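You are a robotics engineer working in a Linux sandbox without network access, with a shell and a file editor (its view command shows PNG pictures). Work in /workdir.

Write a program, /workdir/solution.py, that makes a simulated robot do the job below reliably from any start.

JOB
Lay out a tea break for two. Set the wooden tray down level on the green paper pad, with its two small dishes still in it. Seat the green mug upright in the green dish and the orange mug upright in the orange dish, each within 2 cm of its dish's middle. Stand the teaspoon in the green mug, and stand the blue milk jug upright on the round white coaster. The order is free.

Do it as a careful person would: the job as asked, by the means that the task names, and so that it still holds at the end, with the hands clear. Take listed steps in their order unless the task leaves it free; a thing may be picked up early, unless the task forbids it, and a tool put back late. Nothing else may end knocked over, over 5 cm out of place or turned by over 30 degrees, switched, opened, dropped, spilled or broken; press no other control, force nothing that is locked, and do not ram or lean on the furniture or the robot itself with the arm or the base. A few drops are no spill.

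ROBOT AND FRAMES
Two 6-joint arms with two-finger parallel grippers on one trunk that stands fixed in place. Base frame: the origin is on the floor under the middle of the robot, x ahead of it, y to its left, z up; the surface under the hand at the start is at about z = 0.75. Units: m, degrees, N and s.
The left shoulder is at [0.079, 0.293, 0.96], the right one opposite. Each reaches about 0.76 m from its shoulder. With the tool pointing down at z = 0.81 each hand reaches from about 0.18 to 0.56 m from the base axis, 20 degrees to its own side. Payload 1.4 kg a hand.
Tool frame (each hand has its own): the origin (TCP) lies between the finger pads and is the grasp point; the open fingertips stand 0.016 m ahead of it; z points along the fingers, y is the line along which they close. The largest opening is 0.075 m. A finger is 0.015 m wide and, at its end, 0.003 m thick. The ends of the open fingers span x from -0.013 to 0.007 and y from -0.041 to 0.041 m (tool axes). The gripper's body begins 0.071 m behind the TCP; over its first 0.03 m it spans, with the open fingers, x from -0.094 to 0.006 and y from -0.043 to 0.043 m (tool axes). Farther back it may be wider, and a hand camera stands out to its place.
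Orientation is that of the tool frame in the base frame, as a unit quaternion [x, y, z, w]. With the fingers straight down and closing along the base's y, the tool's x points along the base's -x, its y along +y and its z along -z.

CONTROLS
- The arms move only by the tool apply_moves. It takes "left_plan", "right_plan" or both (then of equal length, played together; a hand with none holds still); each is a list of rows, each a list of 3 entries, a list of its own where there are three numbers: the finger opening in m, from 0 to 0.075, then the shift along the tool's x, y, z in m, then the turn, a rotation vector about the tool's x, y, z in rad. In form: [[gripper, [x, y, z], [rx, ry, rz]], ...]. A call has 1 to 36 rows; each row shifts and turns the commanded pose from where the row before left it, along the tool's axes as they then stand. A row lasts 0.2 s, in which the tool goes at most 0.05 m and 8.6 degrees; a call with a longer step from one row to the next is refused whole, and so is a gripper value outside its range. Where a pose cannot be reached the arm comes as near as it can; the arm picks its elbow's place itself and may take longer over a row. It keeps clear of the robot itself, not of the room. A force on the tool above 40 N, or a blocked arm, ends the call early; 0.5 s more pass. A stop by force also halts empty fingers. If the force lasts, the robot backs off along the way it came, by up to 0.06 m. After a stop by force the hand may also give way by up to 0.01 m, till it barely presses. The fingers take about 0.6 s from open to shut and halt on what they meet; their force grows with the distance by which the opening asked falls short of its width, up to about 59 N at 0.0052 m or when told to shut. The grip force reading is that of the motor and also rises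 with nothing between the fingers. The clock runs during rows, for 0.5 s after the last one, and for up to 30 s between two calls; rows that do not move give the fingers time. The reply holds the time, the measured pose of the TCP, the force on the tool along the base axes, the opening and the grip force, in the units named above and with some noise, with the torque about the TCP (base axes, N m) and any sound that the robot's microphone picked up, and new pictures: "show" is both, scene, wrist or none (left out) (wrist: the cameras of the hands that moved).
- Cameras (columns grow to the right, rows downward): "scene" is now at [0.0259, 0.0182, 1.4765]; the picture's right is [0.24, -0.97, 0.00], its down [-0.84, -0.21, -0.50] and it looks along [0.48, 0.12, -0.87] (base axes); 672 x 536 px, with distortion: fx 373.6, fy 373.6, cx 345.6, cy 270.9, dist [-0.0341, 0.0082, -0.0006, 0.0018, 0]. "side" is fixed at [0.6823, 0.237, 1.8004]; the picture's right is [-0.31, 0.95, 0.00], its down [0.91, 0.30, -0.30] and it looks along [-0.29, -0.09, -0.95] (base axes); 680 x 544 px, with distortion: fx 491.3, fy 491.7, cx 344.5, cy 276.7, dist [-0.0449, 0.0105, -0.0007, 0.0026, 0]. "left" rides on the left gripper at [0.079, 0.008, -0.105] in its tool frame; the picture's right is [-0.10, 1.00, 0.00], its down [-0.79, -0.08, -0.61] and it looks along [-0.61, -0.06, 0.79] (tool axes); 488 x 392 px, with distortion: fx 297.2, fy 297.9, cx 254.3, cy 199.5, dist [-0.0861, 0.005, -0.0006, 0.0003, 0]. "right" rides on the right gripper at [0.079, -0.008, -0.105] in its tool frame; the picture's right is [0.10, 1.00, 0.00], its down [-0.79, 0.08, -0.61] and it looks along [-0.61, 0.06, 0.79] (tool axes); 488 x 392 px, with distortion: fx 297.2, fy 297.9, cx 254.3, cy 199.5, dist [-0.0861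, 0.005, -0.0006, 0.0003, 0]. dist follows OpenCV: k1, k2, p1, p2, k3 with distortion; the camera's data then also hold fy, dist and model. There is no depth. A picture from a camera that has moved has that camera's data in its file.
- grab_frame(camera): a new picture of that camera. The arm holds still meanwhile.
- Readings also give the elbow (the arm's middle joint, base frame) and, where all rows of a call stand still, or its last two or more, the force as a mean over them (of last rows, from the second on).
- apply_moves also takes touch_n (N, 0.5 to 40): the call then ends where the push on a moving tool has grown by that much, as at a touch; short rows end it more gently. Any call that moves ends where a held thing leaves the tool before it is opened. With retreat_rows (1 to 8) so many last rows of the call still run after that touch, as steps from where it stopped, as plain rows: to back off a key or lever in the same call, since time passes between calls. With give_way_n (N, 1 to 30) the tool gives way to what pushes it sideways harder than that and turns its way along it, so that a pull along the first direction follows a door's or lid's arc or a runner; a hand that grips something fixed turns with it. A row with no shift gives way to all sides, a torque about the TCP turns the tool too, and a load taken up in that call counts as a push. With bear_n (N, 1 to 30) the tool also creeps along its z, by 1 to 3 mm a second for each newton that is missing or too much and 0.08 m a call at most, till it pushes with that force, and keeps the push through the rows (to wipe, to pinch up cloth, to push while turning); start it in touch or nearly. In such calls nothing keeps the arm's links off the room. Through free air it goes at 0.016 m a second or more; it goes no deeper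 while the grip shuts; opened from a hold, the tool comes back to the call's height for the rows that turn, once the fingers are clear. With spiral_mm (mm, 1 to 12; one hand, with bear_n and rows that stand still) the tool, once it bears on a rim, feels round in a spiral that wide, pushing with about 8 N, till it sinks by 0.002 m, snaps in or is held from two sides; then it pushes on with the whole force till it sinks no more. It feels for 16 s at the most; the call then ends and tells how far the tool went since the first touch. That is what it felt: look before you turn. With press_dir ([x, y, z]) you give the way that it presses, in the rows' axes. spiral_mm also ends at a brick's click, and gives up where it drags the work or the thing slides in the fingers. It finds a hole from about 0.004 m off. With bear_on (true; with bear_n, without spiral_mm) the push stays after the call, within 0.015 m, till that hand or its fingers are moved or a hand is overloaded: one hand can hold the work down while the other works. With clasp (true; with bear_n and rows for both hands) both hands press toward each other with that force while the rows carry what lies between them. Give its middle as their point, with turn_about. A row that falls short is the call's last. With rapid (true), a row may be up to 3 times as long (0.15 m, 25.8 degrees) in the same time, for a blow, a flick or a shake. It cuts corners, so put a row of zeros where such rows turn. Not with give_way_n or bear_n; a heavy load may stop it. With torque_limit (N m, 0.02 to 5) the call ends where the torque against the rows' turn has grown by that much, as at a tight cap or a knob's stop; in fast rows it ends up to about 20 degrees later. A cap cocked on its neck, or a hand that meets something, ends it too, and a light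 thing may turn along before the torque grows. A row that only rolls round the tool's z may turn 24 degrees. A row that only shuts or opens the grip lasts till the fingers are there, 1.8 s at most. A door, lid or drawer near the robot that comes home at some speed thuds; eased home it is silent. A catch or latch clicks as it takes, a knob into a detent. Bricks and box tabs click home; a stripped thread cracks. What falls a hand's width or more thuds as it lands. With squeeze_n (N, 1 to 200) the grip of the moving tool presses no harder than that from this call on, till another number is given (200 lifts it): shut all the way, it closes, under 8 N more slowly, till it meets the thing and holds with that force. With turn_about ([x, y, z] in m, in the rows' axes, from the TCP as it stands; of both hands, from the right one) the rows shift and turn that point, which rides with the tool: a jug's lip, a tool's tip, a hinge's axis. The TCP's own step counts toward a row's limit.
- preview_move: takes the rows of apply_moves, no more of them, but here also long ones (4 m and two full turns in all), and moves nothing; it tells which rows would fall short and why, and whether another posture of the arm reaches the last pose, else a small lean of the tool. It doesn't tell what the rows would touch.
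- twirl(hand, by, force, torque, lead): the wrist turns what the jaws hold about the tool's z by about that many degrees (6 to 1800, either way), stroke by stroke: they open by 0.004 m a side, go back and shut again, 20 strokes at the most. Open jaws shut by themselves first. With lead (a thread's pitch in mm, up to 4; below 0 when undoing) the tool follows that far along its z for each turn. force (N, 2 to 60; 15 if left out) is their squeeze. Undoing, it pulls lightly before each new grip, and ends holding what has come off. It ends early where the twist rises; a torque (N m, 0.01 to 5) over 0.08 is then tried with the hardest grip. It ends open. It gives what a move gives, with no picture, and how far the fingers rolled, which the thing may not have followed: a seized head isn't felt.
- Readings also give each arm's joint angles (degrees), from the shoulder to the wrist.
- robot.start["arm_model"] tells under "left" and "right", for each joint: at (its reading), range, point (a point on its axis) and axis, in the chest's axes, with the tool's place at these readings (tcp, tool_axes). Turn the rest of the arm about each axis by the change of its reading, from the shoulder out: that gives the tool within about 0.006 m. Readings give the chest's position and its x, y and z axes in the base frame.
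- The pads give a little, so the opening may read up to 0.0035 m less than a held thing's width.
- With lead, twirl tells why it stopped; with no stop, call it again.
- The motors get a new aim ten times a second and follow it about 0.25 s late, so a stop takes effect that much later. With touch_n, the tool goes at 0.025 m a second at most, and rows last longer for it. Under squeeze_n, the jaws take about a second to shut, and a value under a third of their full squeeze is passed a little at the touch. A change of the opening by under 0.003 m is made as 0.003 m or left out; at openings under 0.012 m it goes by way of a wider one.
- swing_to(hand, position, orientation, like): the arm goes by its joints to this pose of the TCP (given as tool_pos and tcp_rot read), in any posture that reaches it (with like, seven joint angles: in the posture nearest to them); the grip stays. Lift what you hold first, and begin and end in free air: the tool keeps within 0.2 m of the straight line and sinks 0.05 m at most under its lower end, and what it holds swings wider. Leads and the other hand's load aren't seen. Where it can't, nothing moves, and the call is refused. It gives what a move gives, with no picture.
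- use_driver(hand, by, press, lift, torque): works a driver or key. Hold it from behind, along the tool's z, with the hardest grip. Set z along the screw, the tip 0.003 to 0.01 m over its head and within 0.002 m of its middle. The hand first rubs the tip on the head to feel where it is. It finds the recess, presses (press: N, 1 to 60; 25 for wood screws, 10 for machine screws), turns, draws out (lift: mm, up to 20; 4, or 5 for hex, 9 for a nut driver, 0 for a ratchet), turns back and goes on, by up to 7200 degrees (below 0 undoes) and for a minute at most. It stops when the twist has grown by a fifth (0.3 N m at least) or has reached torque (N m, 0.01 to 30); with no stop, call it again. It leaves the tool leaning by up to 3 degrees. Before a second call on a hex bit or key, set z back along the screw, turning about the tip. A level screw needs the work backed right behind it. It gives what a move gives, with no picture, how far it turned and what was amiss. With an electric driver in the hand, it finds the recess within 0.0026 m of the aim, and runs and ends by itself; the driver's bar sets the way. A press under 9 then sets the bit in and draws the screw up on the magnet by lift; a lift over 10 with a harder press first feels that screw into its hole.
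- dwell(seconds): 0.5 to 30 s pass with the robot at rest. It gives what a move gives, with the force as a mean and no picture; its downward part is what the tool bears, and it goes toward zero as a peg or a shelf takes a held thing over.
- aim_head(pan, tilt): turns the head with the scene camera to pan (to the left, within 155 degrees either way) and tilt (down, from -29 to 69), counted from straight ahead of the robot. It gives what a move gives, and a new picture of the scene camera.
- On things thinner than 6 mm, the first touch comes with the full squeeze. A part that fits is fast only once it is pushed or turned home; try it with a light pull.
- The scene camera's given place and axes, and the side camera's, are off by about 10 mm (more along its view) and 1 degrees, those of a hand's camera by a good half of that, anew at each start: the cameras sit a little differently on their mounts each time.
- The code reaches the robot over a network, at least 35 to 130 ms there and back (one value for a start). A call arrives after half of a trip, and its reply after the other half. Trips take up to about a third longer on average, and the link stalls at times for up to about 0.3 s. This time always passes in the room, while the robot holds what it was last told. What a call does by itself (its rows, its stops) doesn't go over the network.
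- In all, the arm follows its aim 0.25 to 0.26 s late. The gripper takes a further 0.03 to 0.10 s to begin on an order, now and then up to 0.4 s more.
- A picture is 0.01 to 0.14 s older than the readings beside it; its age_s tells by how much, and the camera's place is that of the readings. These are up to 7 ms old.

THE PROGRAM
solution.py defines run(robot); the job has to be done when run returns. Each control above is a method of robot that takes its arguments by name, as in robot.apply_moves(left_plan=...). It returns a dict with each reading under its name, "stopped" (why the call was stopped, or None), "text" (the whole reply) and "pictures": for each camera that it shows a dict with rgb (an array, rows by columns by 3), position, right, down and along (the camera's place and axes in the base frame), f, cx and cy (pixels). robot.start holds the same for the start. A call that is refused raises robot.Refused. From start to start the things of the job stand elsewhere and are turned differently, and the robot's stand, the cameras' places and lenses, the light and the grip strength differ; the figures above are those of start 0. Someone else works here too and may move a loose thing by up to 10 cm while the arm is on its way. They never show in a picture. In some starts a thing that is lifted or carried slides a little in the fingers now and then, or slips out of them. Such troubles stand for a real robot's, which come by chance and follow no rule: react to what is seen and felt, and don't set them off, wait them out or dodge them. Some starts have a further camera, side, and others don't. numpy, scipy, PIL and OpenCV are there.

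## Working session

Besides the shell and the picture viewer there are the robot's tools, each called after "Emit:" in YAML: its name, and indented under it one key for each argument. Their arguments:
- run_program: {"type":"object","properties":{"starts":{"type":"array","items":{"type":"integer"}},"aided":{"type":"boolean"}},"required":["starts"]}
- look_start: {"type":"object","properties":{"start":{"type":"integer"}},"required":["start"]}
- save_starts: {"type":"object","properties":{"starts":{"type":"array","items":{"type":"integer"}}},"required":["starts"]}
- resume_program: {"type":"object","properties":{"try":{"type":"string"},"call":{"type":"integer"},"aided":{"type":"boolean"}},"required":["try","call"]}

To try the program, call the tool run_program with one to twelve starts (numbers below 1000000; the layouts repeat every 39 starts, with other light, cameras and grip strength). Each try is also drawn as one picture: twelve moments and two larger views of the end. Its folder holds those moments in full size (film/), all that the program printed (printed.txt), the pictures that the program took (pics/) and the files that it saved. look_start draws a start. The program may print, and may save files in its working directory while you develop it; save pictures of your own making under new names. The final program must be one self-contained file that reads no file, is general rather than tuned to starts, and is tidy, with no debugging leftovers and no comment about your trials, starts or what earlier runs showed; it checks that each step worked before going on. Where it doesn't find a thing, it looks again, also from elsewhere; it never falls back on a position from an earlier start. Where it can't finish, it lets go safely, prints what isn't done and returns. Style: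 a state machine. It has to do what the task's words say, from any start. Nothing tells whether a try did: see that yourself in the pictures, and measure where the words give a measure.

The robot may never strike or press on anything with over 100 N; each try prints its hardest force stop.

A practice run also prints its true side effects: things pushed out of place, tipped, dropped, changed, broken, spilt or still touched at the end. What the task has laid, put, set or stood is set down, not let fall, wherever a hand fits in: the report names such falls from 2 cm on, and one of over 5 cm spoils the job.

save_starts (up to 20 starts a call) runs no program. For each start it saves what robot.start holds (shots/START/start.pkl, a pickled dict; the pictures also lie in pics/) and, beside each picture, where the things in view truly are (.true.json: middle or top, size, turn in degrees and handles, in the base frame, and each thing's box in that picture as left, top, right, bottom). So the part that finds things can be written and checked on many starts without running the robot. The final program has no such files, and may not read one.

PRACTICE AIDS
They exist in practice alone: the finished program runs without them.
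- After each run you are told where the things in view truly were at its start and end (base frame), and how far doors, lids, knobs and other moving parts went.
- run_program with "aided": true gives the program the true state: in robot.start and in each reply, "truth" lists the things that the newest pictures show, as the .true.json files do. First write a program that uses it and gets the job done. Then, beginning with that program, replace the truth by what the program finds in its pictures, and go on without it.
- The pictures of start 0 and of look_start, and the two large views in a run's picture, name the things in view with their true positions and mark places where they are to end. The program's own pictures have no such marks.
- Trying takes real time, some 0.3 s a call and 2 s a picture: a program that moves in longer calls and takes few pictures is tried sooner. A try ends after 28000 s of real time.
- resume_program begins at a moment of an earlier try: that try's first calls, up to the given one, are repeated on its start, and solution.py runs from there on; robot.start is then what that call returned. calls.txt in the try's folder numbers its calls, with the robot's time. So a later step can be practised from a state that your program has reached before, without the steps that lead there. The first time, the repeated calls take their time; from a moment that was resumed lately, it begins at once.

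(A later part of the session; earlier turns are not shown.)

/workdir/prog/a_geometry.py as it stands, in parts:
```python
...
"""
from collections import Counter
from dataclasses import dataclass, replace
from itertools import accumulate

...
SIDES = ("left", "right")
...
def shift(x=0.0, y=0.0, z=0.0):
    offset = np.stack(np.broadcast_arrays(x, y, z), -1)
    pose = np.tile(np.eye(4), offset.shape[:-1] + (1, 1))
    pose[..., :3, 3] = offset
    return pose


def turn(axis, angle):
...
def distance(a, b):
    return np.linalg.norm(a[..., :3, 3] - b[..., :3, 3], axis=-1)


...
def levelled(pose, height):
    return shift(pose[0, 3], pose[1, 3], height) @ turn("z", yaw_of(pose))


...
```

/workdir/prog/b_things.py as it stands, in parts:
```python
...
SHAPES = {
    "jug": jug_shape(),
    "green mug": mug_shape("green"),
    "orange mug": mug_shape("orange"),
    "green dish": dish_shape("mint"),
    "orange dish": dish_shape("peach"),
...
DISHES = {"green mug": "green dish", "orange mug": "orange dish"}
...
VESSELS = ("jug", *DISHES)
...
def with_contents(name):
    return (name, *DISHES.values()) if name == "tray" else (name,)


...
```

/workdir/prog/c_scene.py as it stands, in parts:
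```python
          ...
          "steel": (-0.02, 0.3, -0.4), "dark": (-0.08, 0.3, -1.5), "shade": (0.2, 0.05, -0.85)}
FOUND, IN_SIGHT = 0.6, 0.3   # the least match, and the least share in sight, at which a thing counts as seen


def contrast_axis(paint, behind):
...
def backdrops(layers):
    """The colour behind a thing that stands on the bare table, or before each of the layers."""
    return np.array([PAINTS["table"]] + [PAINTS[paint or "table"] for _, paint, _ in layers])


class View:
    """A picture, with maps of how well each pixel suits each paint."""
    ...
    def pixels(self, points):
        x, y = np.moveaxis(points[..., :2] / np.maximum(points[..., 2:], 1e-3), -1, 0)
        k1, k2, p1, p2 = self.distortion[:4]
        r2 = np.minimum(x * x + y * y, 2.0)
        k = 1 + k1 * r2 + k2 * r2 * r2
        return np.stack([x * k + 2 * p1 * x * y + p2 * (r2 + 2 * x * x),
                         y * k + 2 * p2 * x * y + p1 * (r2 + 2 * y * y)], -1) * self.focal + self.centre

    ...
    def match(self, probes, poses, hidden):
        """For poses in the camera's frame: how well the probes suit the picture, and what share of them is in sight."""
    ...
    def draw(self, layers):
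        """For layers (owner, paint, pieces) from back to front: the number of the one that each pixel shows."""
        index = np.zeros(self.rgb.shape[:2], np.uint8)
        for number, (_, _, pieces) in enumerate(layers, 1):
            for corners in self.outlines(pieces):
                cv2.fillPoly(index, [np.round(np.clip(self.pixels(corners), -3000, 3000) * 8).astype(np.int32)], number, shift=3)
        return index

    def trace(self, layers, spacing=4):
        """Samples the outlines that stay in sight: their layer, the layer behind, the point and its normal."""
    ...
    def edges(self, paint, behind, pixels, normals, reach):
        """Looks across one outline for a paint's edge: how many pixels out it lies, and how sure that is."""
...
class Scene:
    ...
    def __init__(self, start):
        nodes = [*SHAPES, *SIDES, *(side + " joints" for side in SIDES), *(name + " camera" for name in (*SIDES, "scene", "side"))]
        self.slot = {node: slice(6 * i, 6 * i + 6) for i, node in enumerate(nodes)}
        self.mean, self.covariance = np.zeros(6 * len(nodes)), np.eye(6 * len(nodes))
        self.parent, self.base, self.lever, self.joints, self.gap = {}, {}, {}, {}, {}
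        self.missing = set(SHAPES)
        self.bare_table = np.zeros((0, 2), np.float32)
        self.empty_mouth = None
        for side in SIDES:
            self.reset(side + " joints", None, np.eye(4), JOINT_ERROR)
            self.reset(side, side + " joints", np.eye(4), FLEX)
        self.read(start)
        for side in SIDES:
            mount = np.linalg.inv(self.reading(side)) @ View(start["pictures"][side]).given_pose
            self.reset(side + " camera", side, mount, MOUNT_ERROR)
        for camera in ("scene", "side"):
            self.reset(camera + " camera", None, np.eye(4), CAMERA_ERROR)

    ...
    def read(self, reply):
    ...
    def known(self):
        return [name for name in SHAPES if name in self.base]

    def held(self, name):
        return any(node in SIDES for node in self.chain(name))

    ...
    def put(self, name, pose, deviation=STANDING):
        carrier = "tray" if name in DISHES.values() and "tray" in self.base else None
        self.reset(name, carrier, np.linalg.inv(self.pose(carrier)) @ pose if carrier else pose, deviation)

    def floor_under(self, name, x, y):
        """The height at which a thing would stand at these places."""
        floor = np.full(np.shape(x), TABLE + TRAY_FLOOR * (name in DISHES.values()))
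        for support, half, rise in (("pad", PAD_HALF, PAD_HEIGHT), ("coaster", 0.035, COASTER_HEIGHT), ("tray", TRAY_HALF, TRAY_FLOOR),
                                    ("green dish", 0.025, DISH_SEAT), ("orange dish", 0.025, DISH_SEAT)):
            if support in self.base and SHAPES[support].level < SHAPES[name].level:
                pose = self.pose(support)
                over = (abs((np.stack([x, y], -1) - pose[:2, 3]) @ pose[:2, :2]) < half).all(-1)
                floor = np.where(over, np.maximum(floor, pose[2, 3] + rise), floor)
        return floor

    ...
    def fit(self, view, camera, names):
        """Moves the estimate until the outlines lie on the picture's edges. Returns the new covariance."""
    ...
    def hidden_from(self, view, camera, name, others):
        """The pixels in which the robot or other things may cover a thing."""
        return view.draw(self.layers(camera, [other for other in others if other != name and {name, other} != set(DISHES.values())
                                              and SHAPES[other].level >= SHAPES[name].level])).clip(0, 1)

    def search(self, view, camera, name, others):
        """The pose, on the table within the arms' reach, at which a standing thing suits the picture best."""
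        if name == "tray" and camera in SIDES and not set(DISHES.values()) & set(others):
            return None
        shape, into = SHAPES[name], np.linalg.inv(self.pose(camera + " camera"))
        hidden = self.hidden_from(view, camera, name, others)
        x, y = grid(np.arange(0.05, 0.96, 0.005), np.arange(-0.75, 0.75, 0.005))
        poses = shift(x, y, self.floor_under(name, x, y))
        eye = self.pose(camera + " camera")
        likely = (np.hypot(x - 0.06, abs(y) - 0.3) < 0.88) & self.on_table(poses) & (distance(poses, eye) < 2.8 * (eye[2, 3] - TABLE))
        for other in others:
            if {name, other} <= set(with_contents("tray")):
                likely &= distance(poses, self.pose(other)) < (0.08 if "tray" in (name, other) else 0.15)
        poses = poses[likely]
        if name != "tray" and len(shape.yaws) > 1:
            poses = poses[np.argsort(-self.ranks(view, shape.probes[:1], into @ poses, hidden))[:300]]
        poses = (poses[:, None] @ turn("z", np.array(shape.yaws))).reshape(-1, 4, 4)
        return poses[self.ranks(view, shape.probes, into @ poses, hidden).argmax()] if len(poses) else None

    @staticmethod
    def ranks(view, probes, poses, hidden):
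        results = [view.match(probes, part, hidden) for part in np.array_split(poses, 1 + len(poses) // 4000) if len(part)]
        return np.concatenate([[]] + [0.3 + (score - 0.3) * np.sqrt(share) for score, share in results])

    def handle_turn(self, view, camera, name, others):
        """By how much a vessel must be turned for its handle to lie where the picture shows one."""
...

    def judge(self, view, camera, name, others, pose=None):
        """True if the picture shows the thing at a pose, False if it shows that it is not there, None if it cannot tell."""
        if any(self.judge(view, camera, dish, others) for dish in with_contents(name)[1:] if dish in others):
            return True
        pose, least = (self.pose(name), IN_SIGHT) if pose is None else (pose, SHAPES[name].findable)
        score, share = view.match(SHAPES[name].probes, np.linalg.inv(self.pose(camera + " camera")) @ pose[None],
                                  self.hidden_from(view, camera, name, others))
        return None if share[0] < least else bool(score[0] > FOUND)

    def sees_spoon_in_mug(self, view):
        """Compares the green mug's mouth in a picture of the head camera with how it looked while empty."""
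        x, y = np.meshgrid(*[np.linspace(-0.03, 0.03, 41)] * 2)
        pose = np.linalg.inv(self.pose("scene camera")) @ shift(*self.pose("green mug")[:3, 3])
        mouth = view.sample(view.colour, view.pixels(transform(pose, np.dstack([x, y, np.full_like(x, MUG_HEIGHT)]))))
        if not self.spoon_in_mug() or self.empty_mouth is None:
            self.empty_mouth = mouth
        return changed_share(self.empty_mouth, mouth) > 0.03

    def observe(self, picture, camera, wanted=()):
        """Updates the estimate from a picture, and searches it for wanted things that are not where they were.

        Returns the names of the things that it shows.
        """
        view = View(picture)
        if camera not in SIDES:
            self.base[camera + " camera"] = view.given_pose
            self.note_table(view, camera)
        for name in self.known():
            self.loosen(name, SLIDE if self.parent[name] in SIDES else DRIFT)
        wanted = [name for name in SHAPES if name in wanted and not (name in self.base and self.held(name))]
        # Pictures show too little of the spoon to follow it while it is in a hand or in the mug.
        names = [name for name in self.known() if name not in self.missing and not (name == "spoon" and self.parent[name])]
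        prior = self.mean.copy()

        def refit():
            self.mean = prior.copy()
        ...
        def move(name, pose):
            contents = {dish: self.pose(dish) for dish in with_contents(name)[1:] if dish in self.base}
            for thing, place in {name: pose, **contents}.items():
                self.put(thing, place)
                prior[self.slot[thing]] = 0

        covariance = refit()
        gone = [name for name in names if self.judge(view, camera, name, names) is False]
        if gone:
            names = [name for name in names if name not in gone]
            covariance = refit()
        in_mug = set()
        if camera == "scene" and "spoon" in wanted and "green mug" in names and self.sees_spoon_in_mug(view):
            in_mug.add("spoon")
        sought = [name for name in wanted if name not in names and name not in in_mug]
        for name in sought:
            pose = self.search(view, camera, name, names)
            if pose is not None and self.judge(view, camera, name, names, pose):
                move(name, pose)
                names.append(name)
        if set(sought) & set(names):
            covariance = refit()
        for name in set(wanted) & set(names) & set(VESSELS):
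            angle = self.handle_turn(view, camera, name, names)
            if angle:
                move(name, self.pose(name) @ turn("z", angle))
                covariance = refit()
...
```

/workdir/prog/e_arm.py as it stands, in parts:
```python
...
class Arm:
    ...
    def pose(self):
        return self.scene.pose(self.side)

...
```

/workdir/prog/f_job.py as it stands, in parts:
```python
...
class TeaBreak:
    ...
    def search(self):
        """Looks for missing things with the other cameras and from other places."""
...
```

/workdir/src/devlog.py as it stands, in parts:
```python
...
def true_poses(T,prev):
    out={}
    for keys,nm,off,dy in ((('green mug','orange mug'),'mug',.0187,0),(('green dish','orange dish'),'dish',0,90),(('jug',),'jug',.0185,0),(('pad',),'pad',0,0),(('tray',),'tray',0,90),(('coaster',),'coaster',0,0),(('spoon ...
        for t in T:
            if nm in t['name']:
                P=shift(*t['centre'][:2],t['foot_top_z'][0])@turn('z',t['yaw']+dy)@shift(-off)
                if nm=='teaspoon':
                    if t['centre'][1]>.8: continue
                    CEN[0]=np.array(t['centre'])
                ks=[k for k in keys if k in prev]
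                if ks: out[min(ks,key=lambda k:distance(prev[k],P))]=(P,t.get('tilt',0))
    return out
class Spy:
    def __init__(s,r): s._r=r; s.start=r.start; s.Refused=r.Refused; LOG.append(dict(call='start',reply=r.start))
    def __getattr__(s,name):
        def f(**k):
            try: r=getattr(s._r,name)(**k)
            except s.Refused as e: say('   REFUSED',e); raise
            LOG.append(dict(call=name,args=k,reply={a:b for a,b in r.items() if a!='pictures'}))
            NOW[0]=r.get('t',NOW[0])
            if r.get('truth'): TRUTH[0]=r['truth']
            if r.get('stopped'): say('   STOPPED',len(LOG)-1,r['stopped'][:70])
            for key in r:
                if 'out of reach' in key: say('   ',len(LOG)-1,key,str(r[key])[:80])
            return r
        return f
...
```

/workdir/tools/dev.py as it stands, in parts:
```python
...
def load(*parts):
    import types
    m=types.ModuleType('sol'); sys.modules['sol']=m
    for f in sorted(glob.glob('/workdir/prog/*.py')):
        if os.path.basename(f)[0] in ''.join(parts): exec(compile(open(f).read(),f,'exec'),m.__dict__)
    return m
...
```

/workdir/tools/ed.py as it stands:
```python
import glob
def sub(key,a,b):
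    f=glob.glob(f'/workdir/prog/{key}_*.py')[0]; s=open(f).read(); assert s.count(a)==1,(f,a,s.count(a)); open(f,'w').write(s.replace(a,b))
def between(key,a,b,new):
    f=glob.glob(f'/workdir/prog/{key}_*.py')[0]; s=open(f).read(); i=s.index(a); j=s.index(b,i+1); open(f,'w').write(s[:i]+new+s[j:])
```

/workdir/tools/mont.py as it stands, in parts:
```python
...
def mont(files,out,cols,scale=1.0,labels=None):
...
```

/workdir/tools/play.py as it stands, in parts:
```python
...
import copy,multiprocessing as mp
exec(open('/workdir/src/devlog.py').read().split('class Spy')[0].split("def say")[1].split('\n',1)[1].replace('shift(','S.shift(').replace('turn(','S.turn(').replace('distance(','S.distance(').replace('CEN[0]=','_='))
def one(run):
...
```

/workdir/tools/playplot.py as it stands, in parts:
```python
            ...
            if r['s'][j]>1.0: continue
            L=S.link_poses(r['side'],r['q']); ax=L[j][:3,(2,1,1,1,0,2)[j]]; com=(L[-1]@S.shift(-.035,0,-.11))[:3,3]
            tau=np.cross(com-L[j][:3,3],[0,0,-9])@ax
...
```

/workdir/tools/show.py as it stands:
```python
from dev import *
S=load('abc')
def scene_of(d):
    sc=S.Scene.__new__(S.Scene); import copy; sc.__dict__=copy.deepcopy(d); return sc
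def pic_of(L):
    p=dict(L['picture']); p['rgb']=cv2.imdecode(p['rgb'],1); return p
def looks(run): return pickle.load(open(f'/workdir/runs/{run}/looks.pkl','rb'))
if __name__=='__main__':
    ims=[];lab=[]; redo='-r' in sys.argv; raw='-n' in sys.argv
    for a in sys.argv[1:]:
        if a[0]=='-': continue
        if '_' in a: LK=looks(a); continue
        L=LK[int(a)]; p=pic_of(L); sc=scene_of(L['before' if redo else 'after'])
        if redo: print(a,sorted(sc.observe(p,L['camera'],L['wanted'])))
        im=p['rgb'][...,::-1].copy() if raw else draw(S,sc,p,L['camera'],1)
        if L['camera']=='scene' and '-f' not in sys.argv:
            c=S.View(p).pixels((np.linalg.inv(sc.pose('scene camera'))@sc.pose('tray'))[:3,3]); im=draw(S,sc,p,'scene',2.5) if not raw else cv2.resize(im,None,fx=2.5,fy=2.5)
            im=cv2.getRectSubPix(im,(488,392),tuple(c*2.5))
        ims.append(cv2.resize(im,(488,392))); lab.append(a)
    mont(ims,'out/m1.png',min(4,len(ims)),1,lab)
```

```bash
cd /workdir && cat > tools/bo.sh <<'P'
#!/bin/bash
# the looks before each back_off / recover / search / staged move
for r in "$@"; do echo "== $r"; awk '/^  L/{n++; l=$0; next} /^(back_off|recover|search)|STOPPED|REFUSED/{print prev " >>" l " >> " $0; l=""} /^[a-z]/{prev=$1}' /workdir/runs/$r/notes.txt | sed 's/  */ /g; s/\[ /[/g; s/ t0\/0//g; s/ y0//g' | cut -c1-${W:-230} | head -${N:-14}; done
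P
chmod +x tools/bo.sh; tools/bo.sh 013_start{7,8,9,11,15,17}; python3 tools/lifts.py 013
```

```text
== 013_start7
carry >> L57ri gm?(-5 -3 2 y-4 t3/0) sp?(-3 -4 -4 t4/15) >> STOPPED 137 stopped in row 31 (right hand): the held thing left the tool; the comm
carry >> >> recover c137 t265 spoon r [555 -73 1044] gap0.0
recover >> >> back_off c137 t265 spoon r [555 -73 1044] gap0.0 off[116 -11 -253 -29 -58 -29]
== 013_start8
survey >> L1sc MISSING ['spoon'] >> search c4 t11 
survey >> L13sc tr(-1 1 1 y-1 t1/0) MISSING ['spoon'] >> search c30 t63 
survey >> L24sc gm(0 1 1 y-1 t1/0) MISSING ['spoon'] >> search c54 t106 
survey >> L32sc om(-4 -2 1) MISSING ['spoon'] >> search c73 t140 
survey >> L43sc om(-2 0 2 y-1 t1/0) MISSING ['spoon'] >> search c97 t181 
survey >> L54sc ju(1 -2 0 y-1) MISSING ['spoon'] >> search c121 t223 
survey >> L67sc sp?(-4 -1 0 y2 t0/13) MISSING ['spoon'] >> search c150 t273 
carry >> L72ri gm?(-1 -1 3 y-3 t1/0) sp?(-5 -2 -1 t4/14) >> STOPPED 162 stopped in row 27 (right hand): the held thing left the tool; the comm
carry >> >> recover c162 t303 spoon r [437 80 1026] gap0.3
recover >> >> back_off c162 t303 spoon r [437 80 1026] gap0.3 off[114 14 -236 38 -58 41]
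== 013_start9
survey >> L1sc >> search c4 t10 
== 013_start11
survey >> L1sc MISSING ['green mug'] >> search c4 t10 
survey >> L10sc gm?(10 -385 7 y-83) tr(2 0 1 t1/2) MISSING ['green mug'] >> search c25 t49 
survey >> L21sc gm?(-19 -347 7 y-91) tr(-1 0 2 t1/0) MISSING ['green mug'] >> search c50 t93 
approach >> L23le gm?(-16 -320 6 y90) MISSING ['green mug'] >> back_off c53 t98 green mug l [213 235 943] gap39.7 off[3 -1 -104 -1 0 0]
survey >> L24sc gm?(-16 -320 6 y90) >> search c58 t109 
approach >> L26le gm?(-16 -324 6 y91) MISSING ['green mug'] >> back_off c61 t115 green mug l [212 288 944] gap39.7 off[4 2 -105 0 1 -1]
survey >> L27sc gm?(-16 -324 6 y91) >> search c66 t126 
approach >> L29le gm?(-17 -311 6 y88) MISSING ['green mug'] >> back_off c69 t132 green mug l [202 305 944] gap39.7 off[5 -1 -105 0 0 0]
survey >> L30sc gm?(-17 -311 6 y88) >> search c74 t143 
approach >> L32le gm?(-16 -308 6 y95) MISSING ['green mug'] >> back_off c77 t148 green mug l [205 243 941] gap39.7 off[5 0 -102 0 0 0]
survey >> L33sc gm?(-16 -308 6 y95) >> search c82 t159 
approach >> L35le gm?(16 -349 6 y166) MISSING ['green mug'] >> back_off c85 t165 green mug l [215 291 942] gap39.7 off[-15 12 -107 -13 1 75]
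survey >> L36sc gm?(15 -349 6 y166) >> search c90 t177 
approach >> L38le gm?(-16 -311 6 y93) MISSING ['green mug'] >> back_off c93 t182 green mug l [219 254 943] gap39.7 off[4 -1 -104 0 0 0]
== 013_start15
carry >> L7ri pa(0 -3 0 y1) tr(6 -1 3 y1 t1/1) >> STOPPED 20 stopped in row 8 (right hand): the held thing left the tool; the comma
carry >> >> recover c20 t43 tray r [509 -74 825] gap0.0
recover >> >> back_off c20 t43 tray r [509 -74 825] gap0.0 off[-23 7 -43 3 -2 -3]
approach >> L21le gm?(7 2 0 y-1) MISSING ['green mug'] >> back_off c54 t109 green mug l [401 305 873] gap40.0 off[-1 -1 -41 0 0 0]
grasp >> L25le gm?(7 2 0 y-1) MISSING ['green mug'] >> back_off c65 t131 green mug l [471 282 832] gap40.0 off[0 0 0 0 0 0]
approach >> L27le gm?(-67 -245 7 y-167) MISSING ['green mug'] >> back_off c72 t148 green mug l [475 316 939] gap40.0 off[-184 -251 -99 -1 2 -164]
approach >> L40ri om(-9 -7 0 y83) >> back_off c105 t211 orange mug r [301 -491 872] gap39.5 off[78 90 -54 15 0 85]
== 013_start17
approach >> L23ri gm?(0 -3 1 y-20 t1/0) om(0 -4 0 y1) >> back_off c54 t103 orange mug r [381 -294 869] gap39.5 off[45 -77 -57 1 0 3]
013_start11 mug F50/51 g7.8/7.8 sl3 t2 | jug F51/50 g61.4/61.4 sl1 t0
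013_start15 mug F58/58 g7.0/7.0 sl1 t2 | mug F58/58 g8.0/8.0 sl2 t1 | jug F57/58 g61.5/61.5 sl1 t1
013_start17 mug F55/56 g7.5/7.5 sl1 t1 | mug F56/55 g6.3/6.3 sl1 t2 | jug F56/55 g61.0/61.0 sl0 t1
013_start7 mug F53/53 g7.2/7.2 sl0 t1 | mug F53/53 g6.6/6.7 sl1 t1 | jug F53/52 g60.4/60.4 sl0 t1
013_start8 mug F53/52 g6.8/7.0 sl1 t1 | mug F53/52 g7.8/4.8 sl23 t8 | mug F53/52 g6.6/6.6 sl1 t1 | jug F53/53 g60.9/60.9 sl1 t1
013_start9 mug F56/56 g6.1/6.1 sl2 t1 | mug F57/57 g7.7/7.7 sl0 t1 | jug F57/57 g60.3/60.3 sl2 t1
```

```bash
cd /workdir && grep -n "^  L\|^search" runs/013_start11/notes.txt | head -6 | cut -c1-150; grep -A2 "^search" runs/013_start9/notes.txt | head -4;  python3 tools/show.py 013_start11 0 1 2 22 013_start15 21 25 27 40 -f
```

```text
2:  L0sc MISSING ['green mug', 'jug']
4:  L1sc MISSING ['green mug']
5:search c4 t10 
6:  L2si gm(7 -384 7 y-83 t0/0) MISSING []
8:  L3le gm?(10 -383 7 y-83 t0/0) tr(0 0 0 y1 t0/0) 
9:  L4le gm?(10 -383 7 y-83 t0/0) tr(0 0 0 y0 t0/0) 
search c4 t10 
  L2si 
  L3le 
```

View /workdir/out/m1.png

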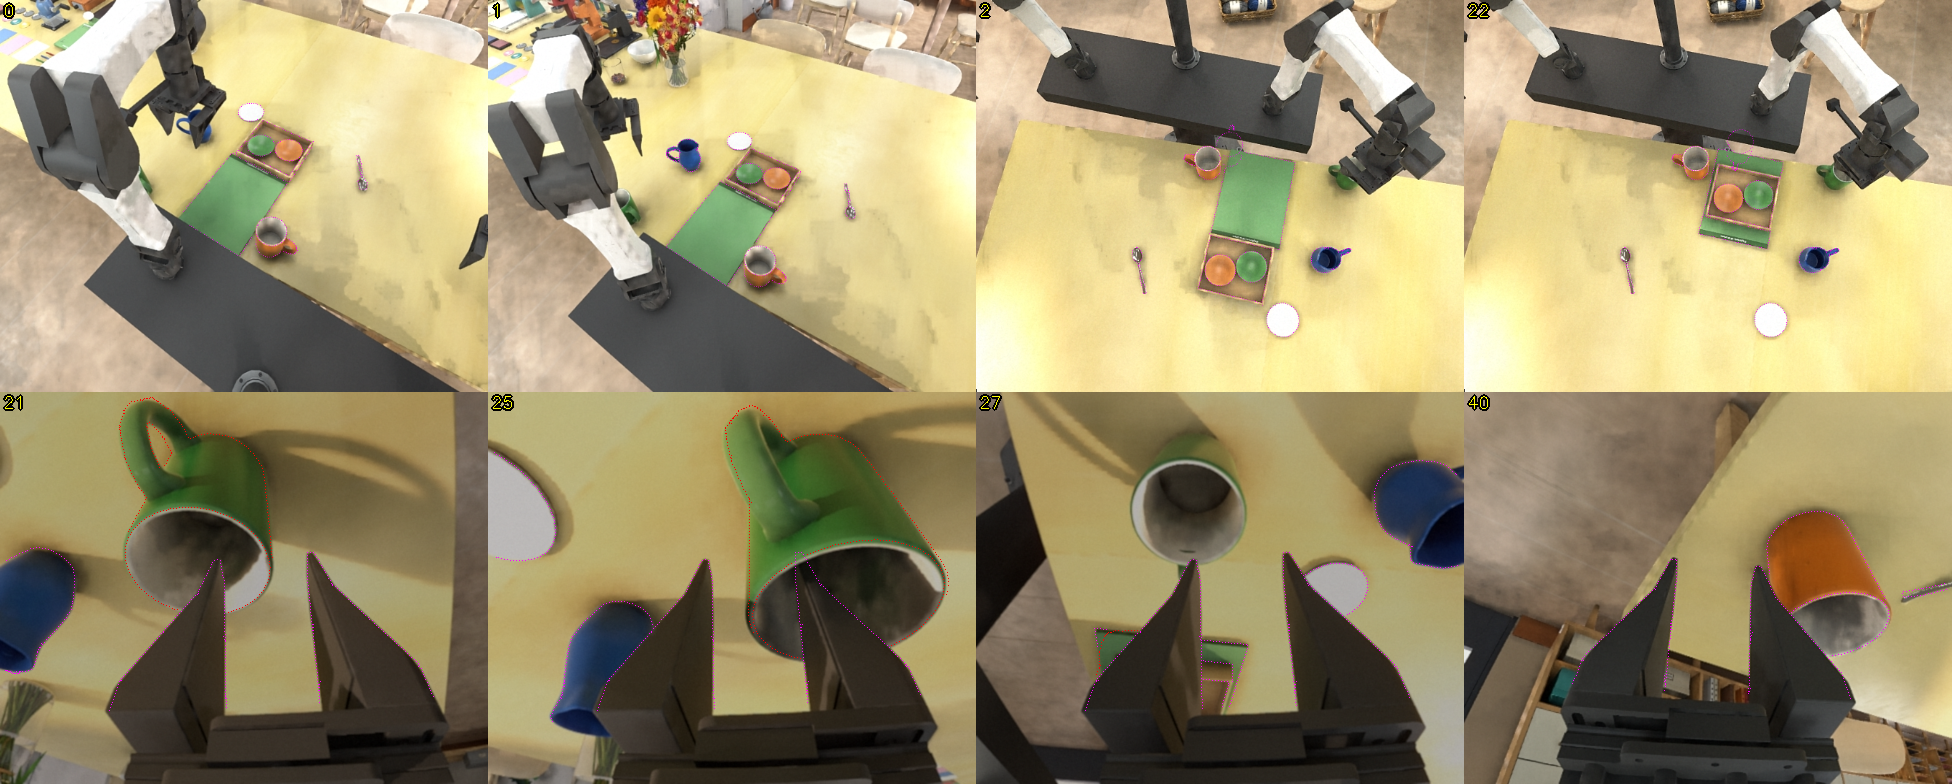

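```bash
cd /workdir && python3 - <<'P'
import sys; sys.path.insert(0,'tools')
from ed import *
sub('c','''    def judge(self, view''','''    def outline_share(self, view, camera, name, others):
        """How much of a thing's outline, as far as it is in sight, lies on an edge of its paint."""
        layers = self.layers(camera, {name, *others})
        layer, behind, points, normals = view.trace(layers)
        hits = []
        for number in np.unique(layer):
            (owner, paint, _), own = layers[number - 1], layer == number
            if owner == name:
                offsets, sure = view.edges(paint, backdrops(layers)[behind[own]], view.pixels(points[own]), normals[own], 5)
                hits.extend((sure > 0.3) & (abs(offsets) < 1.3 + 0.001 * view.focal[0] / points[own, 2]))
        return sum(hits) / (len(hits) + 5)

    def judge(self, view''')
P
cat > tools/judgeset.py <<'P'
from show import *
import copy,multiprocessing as mp
exec(open('/workdir/src/devlog.py').read().split('class Spy')[0].split("def say")[1].split('\n',1)[1].replace('shift(','S.shift(').replace('turn(','S.turn(').replace('distance(','S.distance(').replace('CEN[0]=','_='))
def measure(sc,v,cam,k,names,h=None):
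    h=sc.hidden_from(v,cam,k,names) if h is None else h
    s,sh=v.match(S.SHAPES[k].probes,np.linalg.inv(sc.pose(cam+' camera'))@sc.pose(k)[None],h)
    return s[0],sh[0],sc.outline_share(v,cam,k,names)
def one(run):
    LK=looks(run); out=[]; rng=np.random.default_rng(0)
    for i,L in enumerate(LK[:90]):
        cam=L['camera']
        if not L['truth']: continue
        sc=scene_of(L['after']); p=pic_of(L); v=S.View(p)
        W=true_poses(L['truth'],{k:sc.pose(k) for k in sc.known()})
        good=[k for k,(P,t) in W.items() if t<20 and S.distance(P,sc.pose(k))<0.025 and not (k=='spoon' and sc.parent[k])]
        for k in good:
            if sc.held(k) or (cam in S.SIDES and k not in L['wanted']): continue
            m=measure(sc,v,cam,k,good)
            if m[1]>.3: out.append((run,i,cam,k,1,*m))
        if not (i<3 or cam=='side' or (cam in S.SIDES and i%5==0) or i%13==0): continue
        for k in good:
            if sc.held(k) or 'dish' in k or k=='tray' or (cam in S.SIDES and rng.random()>.4): continue
            s2=scene_of(L['after']); others=[o for o in good if o!=k]; T=s2.pose(k)
            on=s2.on_table; s2.on_table=lambda P: on(P)&(S.distance(P,T)>(0.2 if k=='pad' else 0.13 if k=='spoon' else 0.09))
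            P=s2.search(v,cam,k,others)
            if P is None or not s2.judge(v,cam,k,others,P): continue
            s2.put(k,P); s2.fit(v,cam,others+[k])
            if S.distance(s2.pose(k),T)>.05: out.append((run,i,cam,k,0,*measure(s2,v,cam,k,others+[k])))
    return out
if __name__=='__main__':
    R=sum(mp.Pool(2).map(one,sys.argv[1:],1),[]); pickle.dump(R,open('/workdir/out/judge.pkl','wb')); print(len(R))
P
cat > tools/judgestat.py <<'P'
import pickle,numpy as np
R=pickle.load(open('/workdir/out/judge.pkl','rb'))
for k in sorted({r[3] for r in R}):
    for far in (1,0):
        A=np.array([r[4:] for r in R if r[3]==k and (r[2] in('scene','side'))==far])
        if not len(A): continue
        p,n=A[A[:,0]==1],A[A[:,0]==0]; f=lambda a,q:' '.join('%2d'%x for x in np.percentile(a,q)*100) if len(a) else '-'
        print('%-12s'%k,'far ' if far else 'hand','%3d'%len(p),'score',f(p[:,1],[0,2,10,50]),'edge',f(p[:,3],[0,2,10,50]),'| phantoms %2d'%len(n),'score',f(n[:,1],[50,100]),'edge',f(n[:,3],[50,90,100]))
P
time OMP_NUM_THREADS=1 python3 tools/judgeset.py 013_start{7,8,9,11,15,17} 011_start{21,3,4,5,6}; python3 tools/judgestat.py
```

```text
1722
coaster      far  177 score 43 50 96 99 edge 32 38 60 78 | phantoms 14 score 67 81 edge  0  0 62
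coaster      hand   0 score - edge - | phantoms  2 score 63 70 edge 33 42 45
green dish   far   96 score 63 91 97 99 edge 42 47 62 79 | phantoms  0 score - edge -
green dish   hand  21 score 58 63 72 97 edge 55 55 62 88 | phantoms  0 score - edge -
green mug    far  136 score 59 75 86 92 edge 37 51 56 63 | phantoms 12 score 59 78 edge 20 26 26
green mug    hand  41 score 49 57 65 94 edge 42 43 59 71 | phantoms  7 score 67 94 edge 13 26 43
jug          far  166 score 43 67 90 97 edge 37 66 70 82 | phantoms  0 score - edge -
jug          hand  39 score 88 89 93 98 edge 33 38 50 62 | phantoms 11 score 85 99 edge 24 37 38
orange dish  far  109 score 40 68 87 97 edge  5 19 54 76 | phantoms  0 score - edge -
orange dish  hand  22 score 65 67 69 83 edge 70 72 79 89 | phantoms  0 score - edge -
orange mug   far  161 score 84 85 87 96 edge 56 58 63 77 | phantoms  6 score 64 69 edge  6 10 11
orange mug   hand  45 score 68 70 86 97 edge 55 58 71 82 | phantoms  4 score 47 72 edge 11 14 14
pad          far  178 score 69 73 81 91 edge 58 64 77 83 | phantoms  0 score - edge -
spoon        far  147 score 25 28 69 92 edge 40 48 57 74 | phantoms  1 score 48 48 edge 30 30 30
spoon        hand  94 score 30 52 67 74 edge 25 46 54 82 | phantoms  4 score 46 81 edge 44 45 45
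tray         far  180 score 64 71 77 95 edge 36 58 67 81 | phantoms  0 score - edge -
tray         hand  49 score  8 47 81 94 edge  2 12 44 61 | phantoms  0 score - edge -
real	2m7.260s
user	4m1.042s
sys	0m2.665s
```

```bash
cd /workdir && cat > tools/hard.py <<'P'
from show import *
R=pickle.load(open('/workdir/out/judge.pkl','rb')); ims=[];lab=[]; seen=set(); cache={}
for r in R:
    run,i,cam,k,real,s,sh,e=r
    ok=e>.47 or s>.6 and e>.3
    if real and (not ok or s<.45) and (run,k,cam) not in seen:
        seen.add((run,k,cam)); print(run,i,cam,k,'%.2f %.2f %.2f'%(s,sh,e))
        L=cache.setdefault(run,None) or looks(run); cache[run]=L; L=L[i]; sc=scene_of(L['after']); p=pic_of(L); v=S.View(p)
        if cam in S.SIDES: im=cv2.resize(draw(S,sc,p,cam,1),(324,260))
        else:
            c=v.pixels((np.linalg.inv(sc.pose(cam+' camera'))@sc.pose(k)@S.shift(-.05*(k=='spoon')))[:3,3]); im=cv2.getRectSubPix(cv2.resize(p['rgb'][...,::-1],None,fx=3,fy=3,interpolation=cv2.INTER_CUBIC),(324,260),tuple(c*3))
        ims.append(im); lab.append(f'{run[9:]} {i} {k}')
mont(ims[:12],'/workdir/out/m1.png',6,1,lab[:12])
print([(r[0][4:],r[1],r[2],r[3],round(r[5],2),round(r[7],2)) for r in R if not r[4] and r[7]>.35])
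P
python3 tools/hard.py
```

```text
013_start8 8 scene spoon 0.30 1.00 0.52
013_start11 58 scene orange dish 0.98 0.42 0.19
013_start11 73 left spoon 0.31 0.58 0.46
011_start21 2 side jug 0.44 1.00 0.38
011_start21 4 right tray 0.49 0.48 0.03
011_start21 5 scene coaster 0.44 1.00 0.32
011_start21 36 scene orange dish 0.41 0.40 0.27
011_start3 27 scene orange dish 0.76 0.38 0.08
011_start4 16 scene orange dish 0.57 0.50 0.46
[('start7', 13, 'left', 'jug', np.float64(0.79), np.float64(0.38)), ('start8', 35, 'right', 'spoon', np.float64(0.53), np.float64(0.45)), ('start15', 45, 'right', 'spoon', np.float64(0.41), np.float64(0.44)), ('start17', 25, 'right', 'green mug', np.float64(0.91), np.float64(0.43)), ('start4', 1, 'scene', 'coaster', np.float64(0.82), np.float64(0.62)), ('start4', 26, 'right', 'spoon', np.float64(0.34), np.float64(0.45)), ('start4', 30, 'right', 'coaster', np.float64(0.71), np.float64(0.45)), ('start4', 30, 'right', 'spoon', np.float64(0.81), np.float64(0.37)), ('start6', 13, 'left', 'jug', np.float64(0.89), np.float64(0.38))]
```

View /workdir/out/m1.png

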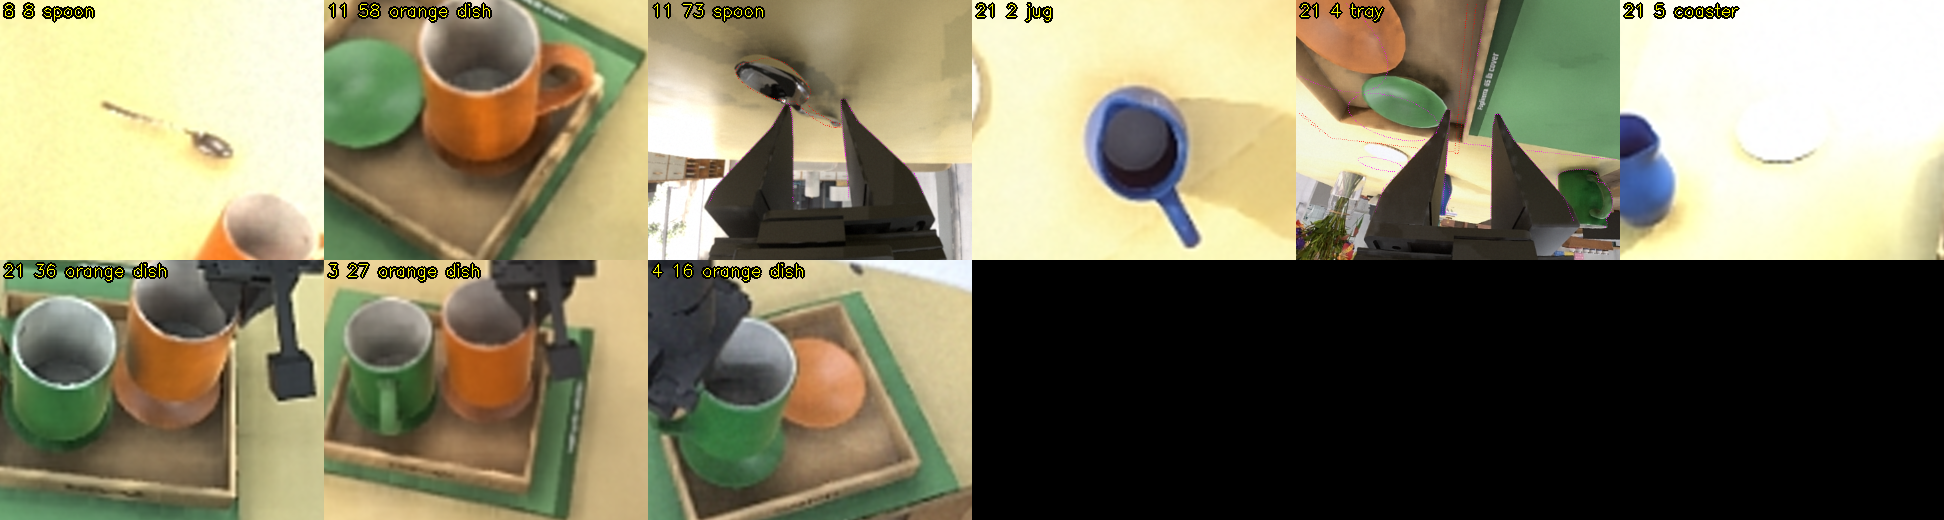

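```bash
cd /workdir && python3 - <<'P'
import sys; sys.path.insert(0,'tools')
from ed import *
sub('a','from collections import Counter\n','from collections import Counter\nfrom copy import deepcopy\n')
sub('c','''FOUND, IN_SIGHT = 0.6, 0.3   # the least match, and the least share in sight, at which a thing counts as seen
''','''FOUND, IN_SIGHT = 0.6, 0.3   # the least match, and the least share in sight, at which a thing counts as seen
OUTLINED = 0.45              # the least share of its outline that must then lie on edges
''')
sub('c','''    def search(self, view, camera, name, others):
        """The pose, on the table within the arms' reach, at which a standing thing suits the picture best."""
        if name == "tray" and camera in SIDES and not set(DISHES.values()) & set(others):
            return None
''','''    def candidates(self, view, camera, name, others):
        """A few poses, on the table within the arms' reach, at which the colours suit a standing thing best."""
        if name == "tray" and camera in SIDES and not set(DISHES.values()) & set(others):
            return
''')
sub('c','''        return poses[self.ranks(view, shape.probes, into @ poses, hidden).argmax()] if len(poses) else None
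''','''        poses = poses[np.argsort(-self.ranks(view, shape.probes, into @ poses, hidden))]
        for _ in range(3):
            if len(poses):
                score, share = view.match(shape.probes, into @ poses[:1], hidden)
                if score[0] > FOUND and share[0] > shape.findable:
                    yield poses[0]
                poses = poses[distance(poses, poses[0]) > 0.05]

    def search(self, view, camera, name, others):
        """The first candidate at which the thing's outline can be fitted too, or None."""
        for pose in self.candidates(view, camera, name, others):
            trial = deepcopy(self)
            trial.move(name, pose)
            trial.fit(view, camera, [*others, name])
            if name in VESSELS:
                trial.move(name, trial.pose(name) @ turn("z", trial.handle_turn(view, camera, name, others)))
                trial.fit(view, camera, [*others, name])
            if trial.outline_share(view, camera, name, others) > OUTLINED - 0.05:
                return levelled(trial.pose(name), pose[2, 3])
        return None
''')
sub('c','''    def floor_under(self''','''    def move(self, name, pose):
        """Puts a thing where it has been found, and leaves its contents where they are."""
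        contents = {dish: self.pose(dish) for dish in with_contents(name)[1:] if dish in self.base}
        for thing, place in {name: pose, **contents}.items():
            self.put(thing, place)

    def floor_under(self''')
between('c','    def judge(self','    def sees_spoon_in_mug','''    def judge(self, view, camera, name, others):
        """True if the picture shows the thing in its place, False if it shows that it is not there, None if it cannot tell."""
        if any(self.judge(view, camera, dish, others) for dish in with_contents(name)[1:] if dish in others):
            return True
        score, share = view.match(SHAPES[name].probes, np.linalg.inv(self.pose(camera + " camera")) @ self.pose(name)[None],
                                  self.hidden_from(view, camera, name, others))
        if share[0] < IN_SIGHT:
            return None
        return bool(score[0] > FOUND or self.outline_share(view, camera, name, others) > OUTLINED)

''')
sub('c','''            contents = {dish: self.pose(dish) for dish in with_contents(name)[1:] if dish in self.base}
            for thing, place in {name: pose, **contents}.items():
                self.put(thing, place)
                prior[self.slot[thing]] = 0
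''','''            self.move(name, pose)
            for thing in with_contents(name):
                prior[self.slot[thing]] = 0
''')
sub('c','            if pose is not None and self.judge(view, camera, name, names, pose):\n','            if pose is not None:\n')
sub('c','OUTLINED = 0.45              # the least share of its outline that must then lie on edges','OUTLINED = 0.45              # the share of its outline that must lie on edges to bear that out')
P
cat tools/testfind.py
```

```text
from dev import *
S=load('abc')
cam=sys.argv[1]; ims=[]; lab=[]; SC={k:[] for k in S.SHAPES}
for n in (map(int,sys.argv[2:]) if sys.argv[2:] else range(39)):
    st=pickle.load(open(f'shots/{n}/start.pkl','rb')); sc=S.Scene(st); W=true_poses(S,truth(n)); t0=time.time()
    pic=st['pictures'][cam]; shown=sc.observe(pic,cam,S.SHAPES); E=errs(S,sc,W); v=S.View(pic)
    med=np.median([e[:2] for e in E.values()],0); bad=[]
    # camera fitted to the true poses
    ref=S.Scene(st); ref.base[cam+' camera']=v.given_pose
    for k in S.SHAPES: ref.put(k,W[k],S.spread(.1,.1))
    ref.fit(v,cam,list(S.SHAPES))
    for k in S.SHAPES:
        s,sh=v.match(S.SHAPES[k].probes,(np.linalg.inv(ref.pose(cam+' camera'))@W[k])[None],ref.hidden_from(v,cam,k,S.SHAPES))
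        if sh[0]>.5: SC[k].append(s[0])
        if k not in shown:
            if sh[0]>.4: bad.append('MISS %s (%.2f,%.2f)'%(k,s[0],sh[0]))
        elif np.hypot(*(E[k][:2]-med))>14 or abs(E[k][3])>12: bad.append('%s %s (%.2f,%.2f)'%(k,np.round(E[k]-[*med,0,0]),s[0],sh[0]))
    if bad: print(n,'%.1fs'%(time.time()-t0),*bad,flush=True); ims.append(draw(S,sc,pic,cam)); lab.append(n)
for k in SC: print(k,np.round(np.percentile(SC[k],[0,10,50]),2) if SC[k] else '',len(SC[k]))
if ims: mont(ims[:9],'out/m1.png',3,1,lab[:9])
```

```bash
cd /workdir && export OMP_NUM_THREADS=1; (python3 tools/testfind.py scene > out/tf_scene.txt 2>&1 &) ; sed -i 's/    pic=st\[.pictures.\]\[cam\]/    if cam not in st["pictures"]: continue\n    pic=st["pictures"][cam]/' tools/testfind.py; python3 tools/testfind.py side > out/tf_side.txt 2>&1; sleep 45; grep -v "^[a-z]" out/tf_scene.txt | cut -c1-170; echo; grep -v "^[a-z]" out/tf_side.txt | cut -c1-170
```

```text
2 4.6s orange mug [ 3. -2. -0. 90.] (0.89,0.58) MISS orange dish (0.99,1.00)
3 3.8s MISS orange dish (0.99,1.00)
5 4.1s green mug [ 2. -1. -0. 89.] (0.92,0.32)
6 4.1s MISS orange dish (0.96,1.00)
7 4.4s orange mug [ 1. -2. -0. 53.] (0.90,0.85)
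8 3.4s MISS orange mug (0.82,0.51) MISS spoon (0.23,0.50)
9 4.3s tray [ 16. -17.   0.  -0.] (0.59,0.62) MISS spoon (0.73,0.53)
10 4.0s spoon [-311.  521.    0.   67.] (0.60,0.00)
11 4.1s MISS orange dish (0.98,1.00) MISS tray (0.82,1.00)
14 4.7s MISS jug (0.96,0.71) orange mug [-0. -2. -0. 31.] (0.96,0.69) MISS orange dish (0.99,1.00)
15 4.2s MISS jug (0.84,0.48) MISS orange dish (0.92,1.00)
16 4.6s MISS orange dish (0.99,1.00)
17 3.5s MISS green mug (0.77,0.46)
18 4.6s orange mug [-1. -3.  0. 94.] (0.69,0.29)
19 4.1s orange mug [ -2.  -1.  -0. -28.] (0.72,0.34)
20 5.1s orange mug [-8.  2. -0. 68.] (0.97,0.65) MISS orange dish (0.98,0.42)
21 4.2s MISS orange dish (0.94,1.00) tray [27.  1.  0.  0.] (0.56,1.00) MISS coaster (0.47,1.00)
24 4.9s MISS orange dish (0.99,1.00)
25 5.1s MISS orange dish (0.94,1.00) tray [22.  1.  0.  1.] (0.71,1.00)
26 4.4s MISS orange dish (0.99,1.00)
30 4.5s orange mug [ -1.  -1.  -0. -73.] (0.87,0.53)
31 4.5s orange mug [-6.  1. -0. 90.] (0.89,0.64)
32 4.9s MISS orange mug (0.71,0.42) pad [22. -0. -0. -0.] (0.96,0.57)
33 4.1s MISS orange dish (0.96,1.00)
37 3.8s MISS orange dish (0.99,1.00)
38 3.8s spoon [  30.   92.    0. -178.] (0.56,0.50)

1 5.1s MISS orange dish (0.72,1.00)
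7 4.7s MISS green mug (0.57,0.85)
8 4.7s MISS green mug (0.66,0.67) orange mug [-0. -2.  0. 20.] (0.70,0.42)
10 5.6s green mug [  -0.   -3.    0. -149.] (0.90,0.27) MISS orange dish (0.29,1.00) MISS pad (0.35,0.99) MISS spoon (0.29,0.95)
14 4.8s MISS orange mug (0.59,0.77)
15 5.1s MISS green mug (0.51,0.48) MISS orange mug (0.41,1.00) MISS orange dish (0.86,1.00)
16 4.1s jug [-1.  4.  0. 27.] (0.94,0.31) MISS orange mug (0.41,1.00)
17 4.0s MISS orange dish (0.90,1.00)
18 4.2s MISS green mug (0.69,0.46)
19 4.8s MISS green mug (0.63,1.00)
21 3.7s MISS jug (0.49,1.00)
22 4.5s MISS green mug (0.46,1.00) orange mug [ 1.  0. -0. 61.] (0.92,0.68)
25 4.7s orange mug [-4. -0. -0. 88.] (0.59,1.00)
27 5.2s MISS orange mug (0.59,0.98) MISS orange dish (0.87,1.00)
28 4.8s MISS green mug (0.58,0.66)
31 4.0s jug [  1.   2.   0. -12.] (0.97,0.75)
36 4.8s MISS orange dish (0.96,1.00)
37 4.5s MISS orange mug (0.93,0.47)
```

```bash
cd /workdir && python3 - <<'P'
import sys; sys.path.insert(0,'tools')
from ed import *
sub('c','''            if trial.outline_share(view, camera, name, others) > OUTLINED - 0.05:
''','''            if name in DISHES.values() or trial.outline_share(view, camera, name, others) > OUTLINED - 0.05:
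''')
sub('c','''        poses = poses[likely]
''','''        if camera not in SIDES:
            likely &= sum(distance(poses, place) < 0.04 for place in self.refuted[name]) < 2
        poses = poses[likely]
''')
sub('c','''        self.missing = set(SHAPES)
''','''        self.missing = set(SHAPES)
        self.refuted = {name: [] for name in SHAPES}   # where a hand has looked for it in vain
''')
sub('c','''            names = [name for name in names if name not in gone]
''','''            names = [name for name in names if name not in gone]
            for name in set(gone) & set(wanted) if camera in SIDES else ():
                self.refuted[name].append(self.pose(name))
''')
P
sed -i 's/sc.__dict__=copy.deepcopy(d); return sc/sc.__dict__=copy.deepcopy(d); sc.__dict__.setdefault("refuted",{k:[] for k in S.SHAPES}); return sc/' tools/show.py
export OMP_NUM_THREADS=1; python3 tools/testfind.py scene 9 10 11 14 21 38 | grep -v "^[a-z]"
```

```text
9 4.3s tray [ 16. -17.   0.  -0.] (0.59,0.62) MISS spoon (0.73,0.53)
10 4.0s spoon [-311.  521.    0.   67.] (0.60,0.00)
11 3.6s MISS tray (0.82,1.00)
14 4.2s MISS jug (0.96,0.71) orange mug [ 0. -3. -0. 31.] (0.96,0.69)
21 3.7s tray [26.  1.  0.  0.] (0.56,1.00) MISS coaster (0.47,1.00)
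38 3.6s spoon [  30.   92.    0. -178.] (0.56,0.50)
```

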